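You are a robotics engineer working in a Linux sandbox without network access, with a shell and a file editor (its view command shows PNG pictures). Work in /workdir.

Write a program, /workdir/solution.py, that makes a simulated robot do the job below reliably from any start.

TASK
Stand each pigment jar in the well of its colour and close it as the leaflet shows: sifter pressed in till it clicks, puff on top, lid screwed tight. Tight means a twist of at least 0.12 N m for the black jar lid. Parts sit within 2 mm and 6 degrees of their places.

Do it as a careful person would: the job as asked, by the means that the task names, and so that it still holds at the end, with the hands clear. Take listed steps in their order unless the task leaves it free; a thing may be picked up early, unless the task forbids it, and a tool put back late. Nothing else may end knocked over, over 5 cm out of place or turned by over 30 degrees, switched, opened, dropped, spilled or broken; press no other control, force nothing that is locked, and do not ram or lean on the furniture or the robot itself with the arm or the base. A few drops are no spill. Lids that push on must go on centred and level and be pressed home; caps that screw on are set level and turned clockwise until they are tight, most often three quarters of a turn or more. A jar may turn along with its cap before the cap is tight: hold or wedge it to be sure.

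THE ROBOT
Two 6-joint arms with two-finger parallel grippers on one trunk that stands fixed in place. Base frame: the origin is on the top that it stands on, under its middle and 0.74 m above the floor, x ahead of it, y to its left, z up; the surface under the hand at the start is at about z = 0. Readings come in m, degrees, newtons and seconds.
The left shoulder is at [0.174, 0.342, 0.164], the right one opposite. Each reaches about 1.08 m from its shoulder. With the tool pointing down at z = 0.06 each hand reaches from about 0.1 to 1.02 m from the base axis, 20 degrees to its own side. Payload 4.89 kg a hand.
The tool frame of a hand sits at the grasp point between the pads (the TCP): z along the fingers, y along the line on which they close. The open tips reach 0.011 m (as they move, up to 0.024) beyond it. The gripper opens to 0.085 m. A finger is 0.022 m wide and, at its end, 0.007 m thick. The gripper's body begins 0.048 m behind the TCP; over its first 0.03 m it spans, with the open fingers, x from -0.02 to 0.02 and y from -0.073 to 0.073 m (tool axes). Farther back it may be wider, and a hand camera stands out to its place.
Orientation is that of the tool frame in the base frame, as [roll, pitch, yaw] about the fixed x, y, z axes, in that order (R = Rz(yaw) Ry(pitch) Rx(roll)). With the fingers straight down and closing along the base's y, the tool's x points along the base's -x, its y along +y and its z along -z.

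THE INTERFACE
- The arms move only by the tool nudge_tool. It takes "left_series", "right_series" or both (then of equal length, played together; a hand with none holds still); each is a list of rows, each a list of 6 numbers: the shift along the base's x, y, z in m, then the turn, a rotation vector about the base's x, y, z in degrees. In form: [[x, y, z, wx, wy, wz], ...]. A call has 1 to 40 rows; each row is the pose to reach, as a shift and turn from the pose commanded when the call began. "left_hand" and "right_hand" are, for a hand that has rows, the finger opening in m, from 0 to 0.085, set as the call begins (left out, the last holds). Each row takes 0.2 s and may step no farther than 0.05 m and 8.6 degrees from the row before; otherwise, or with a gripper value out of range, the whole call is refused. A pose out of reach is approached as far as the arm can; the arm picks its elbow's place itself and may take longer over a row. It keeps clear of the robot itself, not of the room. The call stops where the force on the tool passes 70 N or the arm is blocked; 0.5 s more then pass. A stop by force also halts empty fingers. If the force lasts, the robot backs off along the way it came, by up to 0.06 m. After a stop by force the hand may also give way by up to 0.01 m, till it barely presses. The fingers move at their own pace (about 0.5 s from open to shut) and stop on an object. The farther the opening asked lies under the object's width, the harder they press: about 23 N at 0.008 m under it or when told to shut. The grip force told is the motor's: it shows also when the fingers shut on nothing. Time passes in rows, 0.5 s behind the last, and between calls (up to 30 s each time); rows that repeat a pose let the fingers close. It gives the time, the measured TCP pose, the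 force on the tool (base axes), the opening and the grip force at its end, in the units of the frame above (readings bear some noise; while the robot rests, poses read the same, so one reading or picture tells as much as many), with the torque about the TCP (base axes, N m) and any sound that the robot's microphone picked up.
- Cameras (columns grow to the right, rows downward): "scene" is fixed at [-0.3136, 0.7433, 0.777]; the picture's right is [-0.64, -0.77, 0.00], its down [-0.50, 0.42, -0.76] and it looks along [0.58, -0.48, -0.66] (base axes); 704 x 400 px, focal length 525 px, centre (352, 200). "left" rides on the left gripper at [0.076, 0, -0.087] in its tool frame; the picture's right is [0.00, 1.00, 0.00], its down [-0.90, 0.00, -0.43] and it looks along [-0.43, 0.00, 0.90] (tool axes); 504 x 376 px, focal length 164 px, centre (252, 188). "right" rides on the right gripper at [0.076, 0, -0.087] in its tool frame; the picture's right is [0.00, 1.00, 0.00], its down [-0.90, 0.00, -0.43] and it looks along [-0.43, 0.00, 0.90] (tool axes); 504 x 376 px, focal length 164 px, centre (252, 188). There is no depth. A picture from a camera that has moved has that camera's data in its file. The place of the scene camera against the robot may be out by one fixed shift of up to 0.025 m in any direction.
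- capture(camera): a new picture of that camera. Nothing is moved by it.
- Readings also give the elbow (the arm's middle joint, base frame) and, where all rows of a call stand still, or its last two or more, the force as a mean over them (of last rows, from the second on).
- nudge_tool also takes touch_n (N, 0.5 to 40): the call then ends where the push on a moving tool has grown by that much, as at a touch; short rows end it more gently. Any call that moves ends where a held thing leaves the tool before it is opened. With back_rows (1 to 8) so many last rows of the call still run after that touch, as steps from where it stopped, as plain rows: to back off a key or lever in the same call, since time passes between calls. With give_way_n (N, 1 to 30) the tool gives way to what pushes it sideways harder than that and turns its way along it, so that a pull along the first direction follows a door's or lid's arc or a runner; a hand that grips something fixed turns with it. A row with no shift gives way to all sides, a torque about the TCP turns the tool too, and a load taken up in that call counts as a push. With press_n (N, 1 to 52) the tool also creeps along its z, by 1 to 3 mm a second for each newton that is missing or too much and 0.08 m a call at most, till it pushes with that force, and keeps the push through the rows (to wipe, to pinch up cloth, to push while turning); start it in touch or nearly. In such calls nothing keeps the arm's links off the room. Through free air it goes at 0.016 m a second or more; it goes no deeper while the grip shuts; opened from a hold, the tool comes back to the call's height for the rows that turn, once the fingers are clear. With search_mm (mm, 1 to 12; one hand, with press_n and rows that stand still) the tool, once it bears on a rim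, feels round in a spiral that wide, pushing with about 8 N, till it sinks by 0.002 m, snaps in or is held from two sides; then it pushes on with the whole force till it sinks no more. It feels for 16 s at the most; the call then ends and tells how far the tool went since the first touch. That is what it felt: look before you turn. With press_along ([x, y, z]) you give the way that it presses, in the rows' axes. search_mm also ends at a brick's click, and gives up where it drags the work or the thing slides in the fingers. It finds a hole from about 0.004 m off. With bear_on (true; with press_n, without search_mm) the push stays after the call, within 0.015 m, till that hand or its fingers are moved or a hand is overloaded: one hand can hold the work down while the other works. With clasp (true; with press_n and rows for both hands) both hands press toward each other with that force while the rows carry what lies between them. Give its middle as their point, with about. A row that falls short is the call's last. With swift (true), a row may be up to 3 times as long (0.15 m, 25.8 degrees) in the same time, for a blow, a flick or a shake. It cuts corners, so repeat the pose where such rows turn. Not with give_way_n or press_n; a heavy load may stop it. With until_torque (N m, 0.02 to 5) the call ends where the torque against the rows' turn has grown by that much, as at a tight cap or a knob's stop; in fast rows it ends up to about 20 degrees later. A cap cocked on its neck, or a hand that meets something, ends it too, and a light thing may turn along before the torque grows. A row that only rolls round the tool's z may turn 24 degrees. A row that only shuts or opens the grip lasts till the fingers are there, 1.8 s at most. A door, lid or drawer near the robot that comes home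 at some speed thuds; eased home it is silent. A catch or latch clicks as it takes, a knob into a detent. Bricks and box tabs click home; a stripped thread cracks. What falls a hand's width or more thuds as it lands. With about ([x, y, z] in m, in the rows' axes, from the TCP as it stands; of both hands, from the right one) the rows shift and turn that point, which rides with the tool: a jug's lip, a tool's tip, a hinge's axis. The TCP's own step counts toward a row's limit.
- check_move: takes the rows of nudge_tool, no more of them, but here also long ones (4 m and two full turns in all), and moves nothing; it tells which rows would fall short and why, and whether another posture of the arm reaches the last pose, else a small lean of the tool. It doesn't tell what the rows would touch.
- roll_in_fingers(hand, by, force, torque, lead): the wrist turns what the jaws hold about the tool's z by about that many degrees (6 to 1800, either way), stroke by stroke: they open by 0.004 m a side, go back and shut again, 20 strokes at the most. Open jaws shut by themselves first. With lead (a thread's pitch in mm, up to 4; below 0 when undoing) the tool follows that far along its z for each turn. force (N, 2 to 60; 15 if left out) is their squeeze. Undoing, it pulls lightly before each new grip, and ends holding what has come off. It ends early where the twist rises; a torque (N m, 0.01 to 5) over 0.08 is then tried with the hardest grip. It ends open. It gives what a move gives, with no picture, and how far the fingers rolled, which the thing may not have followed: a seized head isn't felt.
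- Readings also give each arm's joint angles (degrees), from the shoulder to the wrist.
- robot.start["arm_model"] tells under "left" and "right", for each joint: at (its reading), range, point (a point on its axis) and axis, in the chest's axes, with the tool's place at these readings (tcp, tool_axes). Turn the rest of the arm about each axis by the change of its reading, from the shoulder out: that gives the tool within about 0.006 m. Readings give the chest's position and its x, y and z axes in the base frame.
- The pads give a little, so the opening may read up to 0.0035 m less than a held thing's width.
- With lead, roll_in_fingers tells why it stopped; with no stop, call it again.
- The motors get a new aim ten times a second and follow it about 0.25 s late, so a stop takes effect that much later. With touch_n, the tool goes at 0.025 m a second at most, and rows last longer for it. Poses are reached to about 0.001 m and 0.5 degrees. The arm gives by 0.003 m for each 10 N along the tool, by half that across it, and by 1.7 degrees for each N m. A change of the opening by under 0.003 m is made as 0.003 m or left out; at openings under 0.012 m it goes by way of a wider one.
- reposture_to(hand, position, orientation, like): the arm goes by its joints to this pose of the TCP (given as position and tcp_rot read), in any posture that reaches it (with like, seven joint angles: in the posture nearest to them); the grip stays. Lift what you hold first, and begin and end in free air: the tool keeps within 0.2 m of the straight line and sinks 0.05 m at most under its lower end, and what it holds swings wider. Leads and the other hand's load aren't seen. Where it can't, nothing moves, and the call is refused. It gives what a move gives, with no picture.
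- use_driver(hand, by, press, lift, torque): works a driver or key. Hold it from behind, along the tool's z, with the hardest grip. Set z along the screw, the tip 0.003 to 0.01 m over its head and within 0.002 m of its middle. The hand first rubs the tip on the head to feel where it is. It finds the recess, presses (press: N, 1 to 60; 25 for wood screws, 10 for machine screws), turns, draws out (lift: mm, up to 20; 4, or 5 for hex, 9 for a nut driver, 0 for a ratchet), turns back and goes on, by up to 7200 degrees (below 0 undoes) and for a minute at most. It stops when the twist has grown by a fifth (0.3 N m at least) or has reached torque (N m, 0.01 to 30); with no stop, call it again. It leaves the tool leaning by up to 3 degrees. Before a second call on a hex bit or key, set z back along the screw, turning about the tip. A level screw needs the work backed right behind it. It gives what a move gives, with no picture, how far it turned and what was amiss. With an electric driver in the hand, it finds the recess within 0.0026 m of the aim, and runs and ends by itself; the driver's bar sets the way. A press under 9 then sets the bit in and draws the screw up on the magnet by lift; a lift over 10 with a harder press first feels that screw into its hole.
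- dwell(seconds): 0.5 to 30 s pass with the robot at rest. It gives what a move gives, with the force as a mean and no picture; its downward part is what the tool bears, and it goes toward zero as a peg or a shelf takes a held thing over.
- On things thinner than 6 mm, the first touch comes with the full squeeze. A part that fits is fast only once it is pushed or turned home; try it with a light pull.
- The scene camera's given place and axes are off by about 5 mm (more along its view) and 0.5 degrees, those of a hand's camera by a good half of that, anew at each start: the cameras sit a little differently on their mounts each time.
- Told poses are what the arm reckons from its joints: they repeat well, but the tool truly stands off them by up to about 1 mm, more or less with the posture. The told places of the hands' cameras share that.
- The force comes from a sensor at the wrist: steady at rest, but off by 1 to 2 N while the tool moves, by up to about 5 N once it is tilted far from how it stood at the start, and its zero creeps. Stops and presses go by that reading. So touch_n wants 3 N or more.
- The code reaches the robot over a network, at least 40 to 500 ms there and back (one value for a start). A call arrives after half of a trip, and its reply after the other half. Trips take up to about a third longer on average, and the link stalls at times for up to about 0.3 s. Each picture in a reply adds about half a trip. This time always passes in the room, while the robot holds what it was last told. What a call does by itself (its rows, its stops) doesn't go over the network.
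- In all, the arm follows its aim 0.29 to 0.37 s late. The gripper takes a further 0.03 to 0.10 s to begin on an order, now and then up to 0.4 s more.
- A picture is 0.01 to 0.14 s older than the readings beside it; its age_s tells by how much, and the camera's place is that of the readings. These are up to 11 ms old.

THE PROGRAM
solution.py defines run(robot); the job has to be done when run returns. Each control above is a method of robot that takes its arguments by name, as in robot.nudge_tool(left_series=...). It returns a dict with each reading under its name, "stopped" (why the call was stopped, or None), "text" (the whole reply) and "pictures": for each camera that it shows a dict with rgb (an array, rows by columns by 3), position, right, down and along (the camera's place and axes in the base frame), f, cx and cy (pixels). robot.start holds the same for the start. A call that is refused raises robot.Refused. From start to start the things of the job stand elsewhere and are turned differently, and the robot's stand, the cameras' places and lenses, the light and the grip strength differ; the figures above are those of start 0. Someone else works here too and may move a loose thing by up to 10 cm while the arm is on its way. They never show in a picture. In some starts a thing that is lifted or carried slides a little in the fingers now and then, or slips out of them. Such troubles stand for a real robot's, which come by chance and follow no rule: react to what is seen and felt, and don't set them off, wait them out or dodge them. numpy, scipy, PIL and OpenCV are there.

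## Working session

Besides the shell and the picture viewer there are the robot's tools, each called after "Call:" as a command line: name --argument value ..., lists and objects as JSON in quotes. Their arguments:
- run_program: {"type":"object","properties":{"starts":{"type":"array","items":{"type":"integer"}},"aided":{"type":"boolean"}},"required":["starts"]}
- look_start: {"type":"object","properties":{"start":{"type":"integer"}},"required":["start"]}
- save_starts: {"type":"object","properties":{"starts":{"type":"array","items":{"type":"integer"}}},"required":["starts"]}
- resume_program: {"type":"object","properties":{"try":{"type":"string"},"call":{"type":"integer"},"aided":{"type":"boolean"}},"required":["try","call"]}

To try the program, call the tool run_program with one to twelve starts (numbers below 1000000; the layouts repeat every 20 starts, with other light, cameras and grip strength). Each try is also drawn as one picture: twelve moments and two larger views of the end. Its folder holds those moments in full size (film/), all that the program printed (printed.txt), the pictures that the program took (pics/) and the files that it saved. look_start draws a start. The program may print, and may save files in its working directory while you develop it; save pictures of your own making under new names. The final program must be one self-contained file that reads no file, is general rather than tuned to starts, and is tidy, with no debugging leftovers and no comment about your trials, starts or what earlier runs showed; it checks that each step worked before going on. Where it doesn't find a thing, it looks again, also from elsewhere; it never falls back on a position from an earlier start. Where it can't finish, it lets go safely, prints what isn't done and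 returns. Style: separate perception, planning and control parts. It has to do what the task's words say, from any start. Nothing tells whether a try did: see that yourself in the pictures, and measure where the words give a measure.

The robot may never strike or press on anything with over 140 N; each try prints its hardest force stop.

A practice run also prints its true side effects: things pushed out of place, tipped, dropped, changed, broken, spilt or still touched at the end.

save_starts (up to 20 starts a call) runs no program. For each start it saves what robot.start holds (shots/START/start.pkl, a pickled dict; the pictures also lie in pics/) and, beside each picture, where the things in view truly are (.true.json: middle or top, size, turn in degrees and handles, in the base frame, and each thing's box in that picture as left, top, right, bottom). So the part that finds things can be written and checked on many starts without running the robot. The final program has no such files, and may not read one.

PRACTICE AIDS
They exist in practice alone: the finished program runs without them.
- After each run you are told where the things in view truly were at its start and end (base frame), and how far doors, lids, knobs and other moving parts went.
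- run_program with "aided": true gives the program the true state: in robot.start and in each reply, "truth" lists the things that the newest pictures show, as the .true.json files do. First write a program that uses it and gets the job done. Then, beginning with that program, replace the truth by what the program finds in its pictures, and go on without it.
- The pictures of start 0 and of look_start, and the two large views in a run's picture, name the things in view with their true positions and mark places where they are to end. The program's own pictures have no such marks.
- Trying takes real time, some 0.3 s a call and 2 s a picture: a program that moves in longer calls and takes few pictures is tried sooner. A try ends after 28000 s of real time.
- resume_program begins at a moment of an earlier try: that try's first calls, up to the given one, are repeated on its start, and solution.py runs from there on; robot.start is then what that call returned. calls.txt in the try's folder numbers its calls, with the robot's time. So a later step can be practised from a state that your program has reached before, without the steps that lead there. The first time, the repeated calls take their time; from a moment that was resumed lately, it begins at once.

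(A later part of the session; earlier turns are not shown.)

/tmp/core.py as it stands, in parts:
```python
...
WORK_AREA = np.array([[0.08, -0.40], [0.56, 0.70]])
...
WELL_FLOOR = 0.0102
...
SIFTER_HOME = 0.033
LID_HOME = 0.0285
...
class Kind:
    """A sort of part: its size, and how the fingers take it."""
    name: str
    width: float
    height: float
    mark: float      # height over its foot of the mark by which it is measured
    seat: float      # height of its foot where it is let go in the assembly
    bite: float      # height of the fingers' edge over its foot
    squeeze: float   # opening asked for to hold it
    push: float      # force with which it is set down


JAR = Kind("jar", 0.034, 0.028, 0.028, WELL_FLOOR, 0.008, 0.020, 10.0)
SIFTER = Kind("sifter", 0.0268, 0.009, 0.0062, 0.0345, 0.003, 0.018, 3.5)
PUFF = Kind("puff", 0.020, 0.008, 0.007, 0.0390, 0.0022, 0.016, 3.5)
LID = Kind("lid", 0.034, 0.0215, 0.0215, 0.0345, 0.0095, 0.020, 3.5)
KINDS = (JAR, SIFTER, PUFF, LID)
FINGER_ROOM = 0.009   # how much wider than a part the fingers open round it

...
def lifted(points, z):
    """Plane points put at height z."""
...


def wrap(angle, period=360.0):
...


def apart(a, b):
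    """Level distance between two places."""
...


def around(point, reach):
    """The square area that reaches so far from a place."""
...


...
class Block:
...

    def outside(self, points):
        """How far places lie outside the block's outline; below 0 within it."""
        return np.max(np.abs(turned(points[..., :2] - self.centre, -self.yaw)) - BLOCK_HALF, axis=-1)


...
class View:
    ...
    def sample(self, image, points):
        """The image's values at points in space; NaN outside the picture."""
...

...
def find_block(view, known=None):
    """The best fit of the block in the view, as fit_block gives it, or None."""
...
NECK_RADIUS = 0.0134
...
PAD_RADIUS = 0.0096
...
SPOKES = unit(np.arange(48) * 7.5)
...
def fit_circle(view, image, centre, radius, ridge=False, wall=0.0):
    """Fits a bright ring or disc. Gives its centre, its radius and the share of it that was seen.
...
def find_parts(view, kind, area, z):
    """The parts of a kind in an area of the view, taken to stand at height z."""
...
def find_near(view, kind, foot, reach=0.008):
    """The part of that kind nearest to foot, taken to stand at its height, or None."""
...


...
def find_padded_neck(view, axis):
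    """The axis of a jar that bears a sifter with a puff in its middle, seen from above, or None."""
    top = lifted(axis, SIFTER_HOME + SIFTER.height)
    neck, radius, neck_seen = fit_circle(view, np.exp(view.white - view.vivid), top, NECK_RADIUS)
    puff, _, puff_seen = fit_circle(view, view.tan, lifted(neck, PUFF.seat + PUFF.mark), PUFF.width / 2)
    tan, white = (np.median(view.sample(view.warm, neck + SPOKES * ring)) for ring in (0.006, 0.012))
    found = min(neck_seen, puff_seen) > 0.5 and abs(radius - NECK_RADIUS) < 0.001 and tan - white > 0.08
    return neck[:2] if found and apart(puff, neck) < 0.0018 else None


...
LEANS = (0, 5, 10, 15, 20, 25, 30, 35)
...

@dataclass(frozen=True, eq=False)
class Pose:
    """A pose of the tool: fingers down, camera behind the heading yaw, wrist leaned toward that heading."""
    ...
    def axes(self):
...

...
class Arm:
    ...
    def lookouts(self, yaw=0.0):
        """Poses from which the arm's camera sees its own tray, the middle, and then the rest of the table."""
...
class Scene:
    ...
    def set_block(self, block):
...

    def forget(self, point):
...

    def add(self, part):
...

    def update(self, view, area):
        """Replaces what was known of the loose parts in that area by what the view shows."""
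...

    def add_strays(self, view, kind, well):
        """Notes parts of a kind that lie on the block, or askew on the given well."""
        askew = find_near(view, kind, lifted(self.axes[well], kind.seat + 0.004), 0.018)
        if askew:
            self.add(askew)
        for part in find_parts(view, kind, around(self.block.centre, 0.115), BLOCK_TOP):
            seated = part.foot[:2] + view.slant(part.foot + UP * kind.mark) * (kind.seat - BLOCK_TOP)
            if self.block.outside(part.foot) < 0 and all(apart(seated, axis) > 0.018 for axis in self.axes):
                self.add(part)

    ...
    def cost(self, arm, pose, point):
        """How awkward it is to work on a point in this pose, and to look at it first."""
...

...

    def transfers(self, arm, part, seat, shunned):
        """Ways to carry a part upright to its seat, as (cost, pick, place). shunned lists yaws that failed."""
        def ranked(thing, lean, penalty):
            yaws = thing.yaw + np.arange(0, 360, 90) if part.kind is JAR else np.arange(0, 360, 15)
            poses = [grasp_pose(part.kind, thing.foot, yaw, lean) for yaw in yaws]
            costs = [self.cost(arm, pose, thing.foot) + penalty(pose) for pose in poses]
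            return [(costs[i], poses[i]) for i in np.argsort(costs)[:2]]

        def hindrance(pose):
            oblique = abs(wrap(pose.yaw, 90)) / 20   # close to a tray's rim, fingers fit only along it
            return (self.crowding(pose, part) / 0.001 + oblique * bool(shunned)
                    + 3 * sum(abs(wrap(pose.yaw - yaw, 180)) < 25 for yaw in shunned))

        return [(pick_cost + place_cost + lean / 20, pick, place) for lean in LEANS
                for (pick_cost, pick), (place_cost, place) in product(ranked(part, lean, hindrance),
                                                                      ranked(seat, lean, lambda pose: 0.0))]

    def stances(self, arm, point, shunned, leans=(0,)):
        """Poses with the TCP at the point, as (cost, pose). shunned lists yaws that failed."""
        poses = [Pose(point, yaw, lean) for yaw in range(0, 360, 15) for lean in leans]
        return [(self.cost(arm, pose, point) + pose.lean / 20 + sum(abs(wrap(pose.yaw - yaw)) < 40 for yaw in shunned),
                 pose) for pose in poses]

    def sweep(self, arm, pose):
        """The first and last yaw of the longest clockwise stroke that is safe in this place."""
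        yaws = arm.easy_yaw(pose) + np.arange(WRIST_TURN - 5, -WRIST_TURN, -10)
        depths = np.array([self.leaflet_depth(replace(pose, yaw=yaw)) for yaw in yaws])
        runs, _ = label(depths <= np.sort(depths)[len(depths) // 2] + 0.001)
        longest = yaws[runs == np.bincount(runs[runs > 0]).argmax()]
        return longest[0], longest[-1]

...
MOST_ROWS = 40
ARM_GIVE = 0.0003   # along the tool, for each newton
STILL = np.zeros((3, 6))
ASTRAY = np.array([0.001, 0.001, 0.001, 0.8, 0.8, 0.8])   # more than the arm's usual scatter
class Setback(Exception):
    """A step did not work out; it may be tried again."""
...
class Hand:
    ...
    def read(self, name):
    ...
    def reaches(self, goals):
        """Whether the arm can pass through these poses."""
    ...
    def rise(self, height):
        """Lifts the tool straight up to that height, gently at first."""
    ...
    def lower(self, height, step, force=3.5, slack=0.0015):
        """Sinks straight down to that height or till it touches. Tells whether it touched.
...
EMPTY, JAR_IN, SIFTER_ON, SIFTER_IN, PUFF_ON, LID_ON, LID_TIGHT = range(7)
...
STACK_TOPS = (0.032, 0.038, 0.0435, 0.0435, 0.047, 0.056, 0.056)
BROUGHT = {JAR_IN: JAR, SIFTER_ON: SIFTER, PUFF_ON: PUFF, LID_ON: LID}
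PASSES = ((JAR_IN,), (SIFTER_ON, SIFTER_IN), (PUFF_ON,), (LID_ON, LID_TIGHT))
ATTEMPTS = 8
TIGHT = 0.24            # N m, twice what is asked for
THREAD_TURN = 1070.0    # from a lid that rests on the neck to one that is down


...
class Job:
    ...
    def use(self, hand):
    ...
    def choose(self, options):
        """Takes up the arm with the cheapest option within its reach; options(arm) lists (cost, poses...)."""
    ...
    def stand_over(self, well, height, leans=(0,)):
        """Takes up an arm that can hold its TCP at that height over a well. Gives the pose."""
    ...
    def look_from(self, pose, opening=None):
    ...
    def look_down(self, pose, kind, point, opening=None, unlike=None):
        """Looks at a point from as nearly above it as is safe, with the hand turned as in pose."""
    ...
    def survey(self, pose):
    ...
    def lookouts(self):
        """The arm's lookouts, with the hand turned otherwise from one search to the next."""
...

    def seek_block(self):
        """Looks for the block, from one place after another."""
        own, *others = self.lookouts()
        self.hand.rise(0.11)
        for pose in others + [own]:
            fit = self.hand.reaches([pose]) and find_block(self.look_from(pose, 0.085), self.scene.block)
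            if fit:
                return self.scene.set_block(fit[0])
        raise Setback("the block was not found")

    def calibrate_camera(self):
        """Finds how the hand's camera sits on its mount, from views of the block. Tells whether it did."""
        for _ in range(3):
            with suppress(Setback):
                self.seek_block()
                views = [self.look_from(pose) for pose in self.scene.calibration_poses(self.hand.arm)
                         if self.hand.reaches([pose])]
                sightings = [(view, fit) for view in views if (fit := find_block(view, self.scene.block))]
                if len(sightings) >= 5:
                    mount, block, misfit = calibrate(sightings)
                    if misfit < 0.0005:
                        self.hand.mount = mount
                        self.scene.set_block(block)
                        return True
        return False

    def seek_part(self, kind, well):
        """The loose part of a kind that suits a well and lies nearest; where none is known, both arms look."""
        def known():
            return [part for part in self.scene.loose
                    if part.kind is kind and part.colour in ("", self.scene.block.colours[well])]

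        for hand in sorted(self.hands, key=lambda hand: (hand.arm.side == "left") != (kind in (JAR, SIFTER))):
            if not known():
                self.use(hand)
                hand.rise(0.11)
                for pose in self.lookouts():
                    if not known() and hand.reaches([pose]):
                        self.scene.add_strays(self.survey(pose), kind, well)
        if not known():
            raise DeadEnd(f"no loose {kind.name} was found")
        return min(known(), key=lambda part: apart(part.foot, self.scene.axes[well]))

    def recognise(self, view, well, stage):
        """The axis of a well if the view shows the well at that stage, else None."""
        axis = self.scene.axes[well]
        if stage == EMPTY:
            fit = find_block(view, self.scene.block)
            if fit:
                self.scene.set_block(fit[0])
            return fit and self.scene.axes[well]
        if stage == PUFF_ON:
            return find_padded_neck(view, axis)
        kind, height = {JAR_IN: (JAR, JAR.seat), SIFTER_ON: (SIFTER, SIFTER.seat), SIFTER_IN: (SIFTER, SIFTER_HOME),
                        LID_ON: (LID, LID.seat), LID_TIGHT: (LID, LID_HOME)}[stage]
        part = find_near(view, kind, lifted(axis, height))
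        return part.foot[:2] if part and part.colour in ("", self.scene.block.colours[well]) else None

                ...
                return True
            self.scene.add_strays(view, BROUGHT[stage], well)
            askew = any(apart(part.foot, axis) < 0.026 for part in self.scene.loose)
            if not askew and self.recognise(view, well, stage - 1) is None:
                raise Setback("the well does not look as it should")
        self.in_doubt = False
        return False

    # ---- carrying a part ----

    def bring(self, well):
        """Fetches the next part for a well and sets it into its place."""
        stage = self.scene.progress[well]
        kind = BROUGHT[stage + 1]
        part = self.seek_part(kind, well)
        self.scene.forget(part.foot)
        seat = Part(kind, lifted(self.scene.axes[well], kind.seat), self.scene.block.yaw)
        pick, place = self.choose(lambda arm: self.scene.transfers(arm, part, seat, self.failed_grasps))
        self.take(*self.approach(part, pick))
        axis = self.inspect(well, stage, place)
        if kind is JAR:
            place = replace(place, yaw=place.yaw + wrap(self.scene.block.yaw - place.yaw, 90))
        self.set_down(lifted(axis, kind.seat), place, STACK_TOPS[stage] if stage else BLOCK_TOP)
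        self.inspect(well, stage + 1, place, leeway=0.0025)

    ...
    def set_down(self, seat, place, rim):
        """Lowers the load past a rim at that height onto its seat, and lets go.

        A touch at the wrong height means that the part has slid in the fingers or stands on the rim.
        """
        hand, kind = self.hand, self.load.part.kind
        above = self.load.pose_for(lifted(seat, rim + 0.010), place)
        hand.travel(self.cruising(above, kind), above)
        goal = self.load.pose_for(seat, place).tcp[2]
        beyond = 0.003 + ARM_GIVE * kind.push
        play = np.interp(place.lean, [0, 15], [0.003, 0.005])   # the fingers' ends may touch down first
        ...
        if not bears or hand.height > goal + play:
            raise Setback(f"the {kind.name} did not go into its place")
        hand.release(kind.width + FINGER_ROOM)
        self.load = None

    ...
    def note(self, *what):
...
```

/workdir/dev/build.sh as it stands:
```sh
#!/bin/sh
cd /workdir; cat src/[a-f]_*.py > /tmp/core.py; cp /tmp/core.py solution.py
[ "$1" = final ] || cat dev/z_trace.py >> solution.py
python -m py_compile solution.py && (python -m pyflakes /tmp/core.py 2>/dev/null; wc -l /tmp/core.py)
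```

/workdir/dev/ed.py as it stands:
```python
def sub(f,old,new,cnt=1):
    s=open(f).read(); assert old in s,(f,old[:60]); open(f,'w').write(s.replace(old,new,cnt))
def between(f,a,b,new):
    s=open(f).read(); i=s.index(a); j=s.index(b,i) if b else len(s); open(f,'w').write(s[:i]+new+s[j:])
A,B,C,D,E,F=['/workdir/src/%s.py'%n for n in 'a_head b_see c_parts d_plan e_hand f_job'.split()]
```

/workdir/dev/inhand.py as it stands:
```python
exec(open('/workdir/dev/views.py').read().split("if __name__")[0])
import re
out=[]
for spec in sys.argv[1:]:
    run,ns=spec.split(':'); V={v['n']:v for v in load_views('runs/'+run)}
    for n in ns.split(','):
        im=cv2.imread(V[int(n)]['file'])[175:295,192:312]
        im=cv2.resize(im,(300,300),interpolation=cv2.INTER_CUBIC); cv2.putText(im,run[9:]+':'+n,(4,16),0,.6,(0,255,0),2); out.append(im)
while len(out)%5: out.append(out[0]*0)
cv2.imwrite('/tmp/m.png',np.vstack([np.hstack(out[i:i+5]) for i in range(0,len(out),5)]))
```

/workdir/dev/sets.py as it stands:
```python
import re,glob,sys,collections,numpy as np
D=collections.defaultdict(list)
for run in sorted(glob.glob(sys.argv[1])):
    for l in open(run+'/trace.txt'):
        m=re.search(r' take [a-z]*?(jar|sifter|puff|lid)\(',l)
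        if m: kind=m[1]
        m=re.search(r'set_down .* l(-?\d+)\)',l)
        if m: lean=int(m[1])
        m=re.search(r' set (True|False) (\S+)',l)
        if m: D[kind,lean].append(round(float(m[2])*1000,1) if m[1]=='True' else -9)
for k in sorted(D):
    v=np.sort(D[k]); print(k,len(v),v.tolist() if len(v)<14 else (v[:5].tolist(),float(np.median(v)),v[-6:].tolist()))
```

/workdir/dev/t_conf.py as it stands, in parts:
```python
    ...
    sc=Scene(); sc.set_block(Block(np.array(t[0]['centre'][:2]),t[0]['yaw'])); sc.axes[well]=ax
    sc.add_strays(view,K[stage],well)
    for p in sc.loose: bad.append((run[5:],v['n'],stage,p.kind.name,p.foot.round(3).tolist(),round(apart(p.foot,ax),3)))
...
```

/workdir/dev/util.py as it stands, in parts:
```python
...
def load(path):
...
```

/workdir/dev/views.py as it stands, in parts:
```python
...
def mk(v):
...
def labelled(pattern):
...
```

```bash
cd /workdir && cat > /tmp/e.py <<'EOF'
exec(open('/workdir/dev/ed.py').read())
between(A,'    push: float ','KINDS = (','''    push: float      # force with which it is set down
    play: float      # how much too high the hand may be when it touches down


JAR = Kind("jar", 0.034, 0.028, 0.028, WELL_FLOOR, 0.008, 0.020, 10.0, 0.003)
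SIFTER = Kind("sifter", 0.0268, 0.009, 0.0062, 0.0345, 0.003, 0.018, 3.5, 0.003)
PUFF = Kind("puff", 0.020, 0.008, 0.007, 0.0390, 0.0022, 0.016, 3.5, 0.004)
LID = Kind("lid", 0.034, 0.0215, 0.0215, 0.0345, 0.0095, 0.020, 3.5, 0.010)   # lifted again, it takes the jar along
''')
between(C,'    puff, _, puff_seen = fit_circle',None,'''    puffs = [fit_circle(view, image, lifted(neck, PUFF.seat + PUFF.mark), PAD_RADIUS)
             for image in (view.tan, np.exp(view.light))]
    centred = any(seen > 0.6 and apart(middle, neck) < 0.0013 for middle, _, seen in puffs)
    tan, white = (np.median(view.sample(view.warm, neck + SPOKES * ring)) for ring in (0.006, 0.012))
    found = neck_seen > 0.5 and abs(radius - NECK_RADIUS) < 0.001 and tan - white > 0.05
    return neck[:2] if found and centred else None


''')
between(D,'    def add_strays(','        for part in find_parts(view, kind, around(self.block','''    def add_strays(self, view, kind):
        """Notes parts of a kind that lie on the block, beside the wells."""
''')
between(D,'    def transfers(','        def ranked','''    def transfers(self, arm, part, seat, shunned, shunned_places):
        """Ways to carry a part upright to its seat, as (cost, pick, place). The shunned yaws have failed."""
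''')
between(D,'        return [(pick_cost + place_cost','    def sweep(','''        return [(pick_cost + place_cost + lean / 20, pick, place) for lean in LEANS
                for (pick_cost, pick), (place_cost, place) in product(
                    ranked(part, lean, hindrance), ranked(seat, lean, partial(staleness, shunned_places)))]

    def stances(self, arm, point, shunned, leans=(0,)):
        """Poses with the TCP at the point, as (cost, pose). The shunned yaws have failed."""
        poses = [Pose(point, yaw, lean) for yaw in range(0, 360, 15) for lean in leans]
        return [(self.cost(arm, pose, point) + pose.lean / 20 + staleness(shunned, pose), pose) for pose in poses]

''')
sub(D,'''@dataclass(frozen=True, eq=False)
class Arm:''','''def staleness(yaws, pose):
    """How many of these yaws are much like the pose's."""
    return sum(abs(wrap(pose.yaw - yaw)) < 40 for yaw in yaws)


@dataclass(frozen=True, eq=False)
class Arm:''')
sub(F,'self.scene.add_strays(self.survey(pose), kind, well)','self.scene.add_strays(self.survey(pose), kind)')
sub(F,'''        pick, place = self.choose(lambda arm: self.scene.transfers(arm, part, seat, self.failed_grasps))
''','''        pick, place = self.choose(
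            lambda arm: self.scene.transfers(arm, part, seat, self.failed_grasps, self.failed_stances))
''')
between(F,'    def recognise(','    # ---- carrying a part','''    def recognise(self, view, well, stage, leeway):
        """The axis of a well if the view shows the well at that stage and about where it was, else None."""
        expected = self.scene.axes[well]
        if stage == EMPTY:
            axis = self.scene.axes[well] if self.refit_block(view) else None
        elif stage == PUFF_ON:
            axis = find_padded_neck(view, expected)
        else:
            kind, height = TOPMOST[stage]
            part = find_near(view, kind, lifted(expected, height))
            axis = part.foot[:2] if part and part.colour in ("", self.scene.block.colours[well]) else None
        return axis if axis is not None and apart(axis, expected) < leeway else None

    def inspect(self, well, stage, pose, opening=None, leeway=0.006):
        """Looks down on a well, checks that it is at that stage and where it was, and gives its axis."""
        kind = self.load.part.kind if self.load else SIFTER
        self.in_doubt = True
        view = self.look_down(pose, kind, lifted(self.scene.axes[well], STACK_TOPS[stage]), opening)
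        axis = self.recognise(view, well, stage, leeway)
        if axis is None:
            self.failed_stances.append(pose.yaw)
            raise Setback("the well does not look as it should")
        self.scene.axes[well] = axis
        return axis

    def take_stock(self, well, stage):
        """After a setback: finds the block anew, and any stray part. Tells whether a part brought is in its place."""
        self.use(self.hand or self.hands[0])
        self.seek_block()
        pose = self.stand_over(well, 0.08, (0, 10, 20))
        view = self.look_down(pose, LID, lifted(self.scene.axes[well], STACK_TOPS[stage]), 0.06)
        self.refit_block(view)
        if stage in BROUGHT:
            kind, axis = BROUGHT[stage], self.scene.axes[well]
            self.scene.update(view, WORK_AREA)
            if self.recognise(view, well, stage, IN_PLACE) is not None:
                self.scene.forget(axis)
                return True
            self.scene.add_strays(view, kind)
            askew = find_near(view, kind, lifted(axis, kind.seat + 0.004), 0.018)
            if askew:
                self.scene.add(askew)
            elif self.recognise(view, well, stage - 1, IN_PLACE) is None:
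                raise Setback("the well does not look as it should")
        self.in_doubt = False
        return False

''')
between(F,'    def seek_block(','    def calibrate_camera','''    def refit_block(self, view):
        """Takes the block's place from the view. Tells whether the view shows it."""
        fit = find_block(view, self.scene.block)
        if fit:
            self.scene.set_block(fit[0])
        return bool(fit)

    def seek_block(self):
        """Looks for the block, from one place after another."""
        own, *others = self.lookouts()
        self.hand.rise(0.11)
        if not any(self.hand.reaches([pose]) and self.refit_block(self.look_from(pose, 0.085))
                   for pose in (*others, own)):
            raise Setback("the block was not found")

''')
sub(F,'place, leeway=0.0025)','place, leeway=IN_PLACE)')
sub(F,'PASSES = (','''TOPMOST = {JAR_IN: (JAR, JAR.seat), SIFTER_ON: (SIFTER, SIFTER.seat), SIFTER_IN: (SIFTER, SIFTER_HOME),
           LID_ON: (LID, LID.seat), LID_TIGHT: (LID, LID_HOME)}
PASSES = (''')
sub(F,'ATTEMPTS = 8\n','ATTEMPTS = 8\nIN_PLACE = 0.0025       # how far off its axis a seated part may seem\nMOST_SLIDE = 0.009      # how far a part may have slid up between the fingers\n')
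between(F,'        beyond = 0.003 + ARM_GIVE','            raise Setback(f"the {kind.name} did not go into','''        corner = np.interp(place.lean, [0, 15], [0.0, 0.002])   # leaning fingers touch down sooner
        bears = hand.lower(goal - MOST_SLIDE, 0.0012, kind.push, slack=MOST_SLIDE + corner + 0.002)
        self.note("set", bears, hand.height - goal)
        if not bears or hand.height > goal + corner + kind.play:
''')
sub(F,'A touch at the wrong height means that the part has slid in the fingers or stands on the rim.','A touch too high up means that the part has slid down in the fingers or stands on the rim.')
sub(E,'ARM_GIVE = 0.0003   # along the tool, for each newton\n','')
EOF
python /tmp/e.py && sed -i 's/sc.add_strays(view,K\[stage\],well)/sc.add_strays(view,K[stage]); a=find_near(view,K[stage],lifted(ax,K[stage].seat+.004),.018); a and sc.add(a)/' dev/t_conf.py && sed -i "s/(\\\\d) (\\\\d) -> /(\\\\d) (\\\\d)(?: [\\\\d.]+)? -> /" dev/views.py && sed -i "s/(\\\\d) 4 -> /(\\\\d) 4(?: [\\\\d.]+)? -> /" dev/puffs.py && grep -n "recognise view" dev/views.py dev/puffs.py | cut -c1-150; dev/build.sh && awk 'length>120' /tmp/core.py; python dev/t_conf.py 'runs/017_start*'
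```

```text
dev/views.py:18:            m=re.search(r'recognise view(\d+) (\d) (\d)(?: [\d.]+)? -> \[\s*(\S+)\s+([-\d.]+)',l)
dev/puffs.py:9:        m=re.search(r'recognise view(\d+) (\d) 4(?: [\d.]+)? -> \[\s*(\S+)\s+([-\d.]+)',l)
1312 /tmp/core.py
0 65 [0, 0, 0, 0]
1 120 [120, 0, 11, 0]
2 120 [0, 120, 0, 0]
3 63 [0, 63, 0, 0]
4 122 [1, 0, 122, 0]
5 116 [0, 0, 0, 116]
6 58 [0, 0, 0, 58]
2
('017_start100', 177, 1, 'sifter', [0.396, 0.19, 0.019], 0.106)
('017_start8', 288, 1, 'sifter', [0.467, 0.163, 0.019], 0.105)
```

```bash
cd /workdir && cat > /tmp/t.py <<'EOF'
exec(open('/workdir/dev/views.py').read().split("if __name__")[0])
from multiprocessing import Pool
def one(run):
    R=[]
    for _,v,well,stage,ax in labelled(run):
        if stage!=1: continue
        b=[t for t in v['truth'] if 'block' in t['name']]
        p=find_near(mk(v),JAR,lifted(ax,JAR.seat))
        if b and p: R.append((wrap(p.yaw-b[0]['yaw'],90),1000*apart(p.foot,Block(np.array(b[0]['centre'][:2]),b[0]['yaw']).well(well)),well))
    return R
with Pool(2) as p: R=np.array(sum(p.map(one,sorted(glob.glob('runs/01[57]_start*'))),[]))
print(len(R)); print(np.percentile(R,[0,2,10,50,90,98,100],axis=0))
EOF
python /tmp/t.py
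```

```text
240
[[-1.      0.0367  0.    ]
 [-1.      0.1195  0.    ]
 [ 0.      0.2799  0.    ]
 [ 0.      0.6731  2.    ]
 [ 0.1     1.1513  4.    ]
 [ 1.      1.5069  4.    ]
 [ 1.      2.9982  4.    ]]
```

```bash
cd /workdir && cat > /tmp/e.py <<'EOF'
exec(open('/workdir/dev/ed.py').read())
sub(F,'''            axis = part.foot[:2] if part and part.colour in ("", self.scene.block.colours[well]) else None
''','''            axis = part.foot[:2] if part and self.scene.block.suits(well, part, 5.0) else None
''')
sub(F,'''            return [part for part in self.scene.loose
                    if part.kind is kind and part.colour in ("", self.scene.block.colours[well])]
''','''            return [part for part in self.scene.loose if part.kind is kind and self.scene.block.suits(well, part)]
''')
sub(A,'''    def outside(self''','''    def suits(self, index, part, skew=45.0):
        """Whether a part suits a well: a jar must be of its colour, and turned by no more than skew against it."""
        return part.kind is not JAR or (part.colour == self.colours[index]
                                        and abs(wrap(part.yaw - self.yaw, 90)) <= skew)

    def outside(self''')
EOF
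python /tmp/e.py && dev/build.sh && awk 'length>120' /tmp/core.py
```

```text
1316 /tmp/core.py
```

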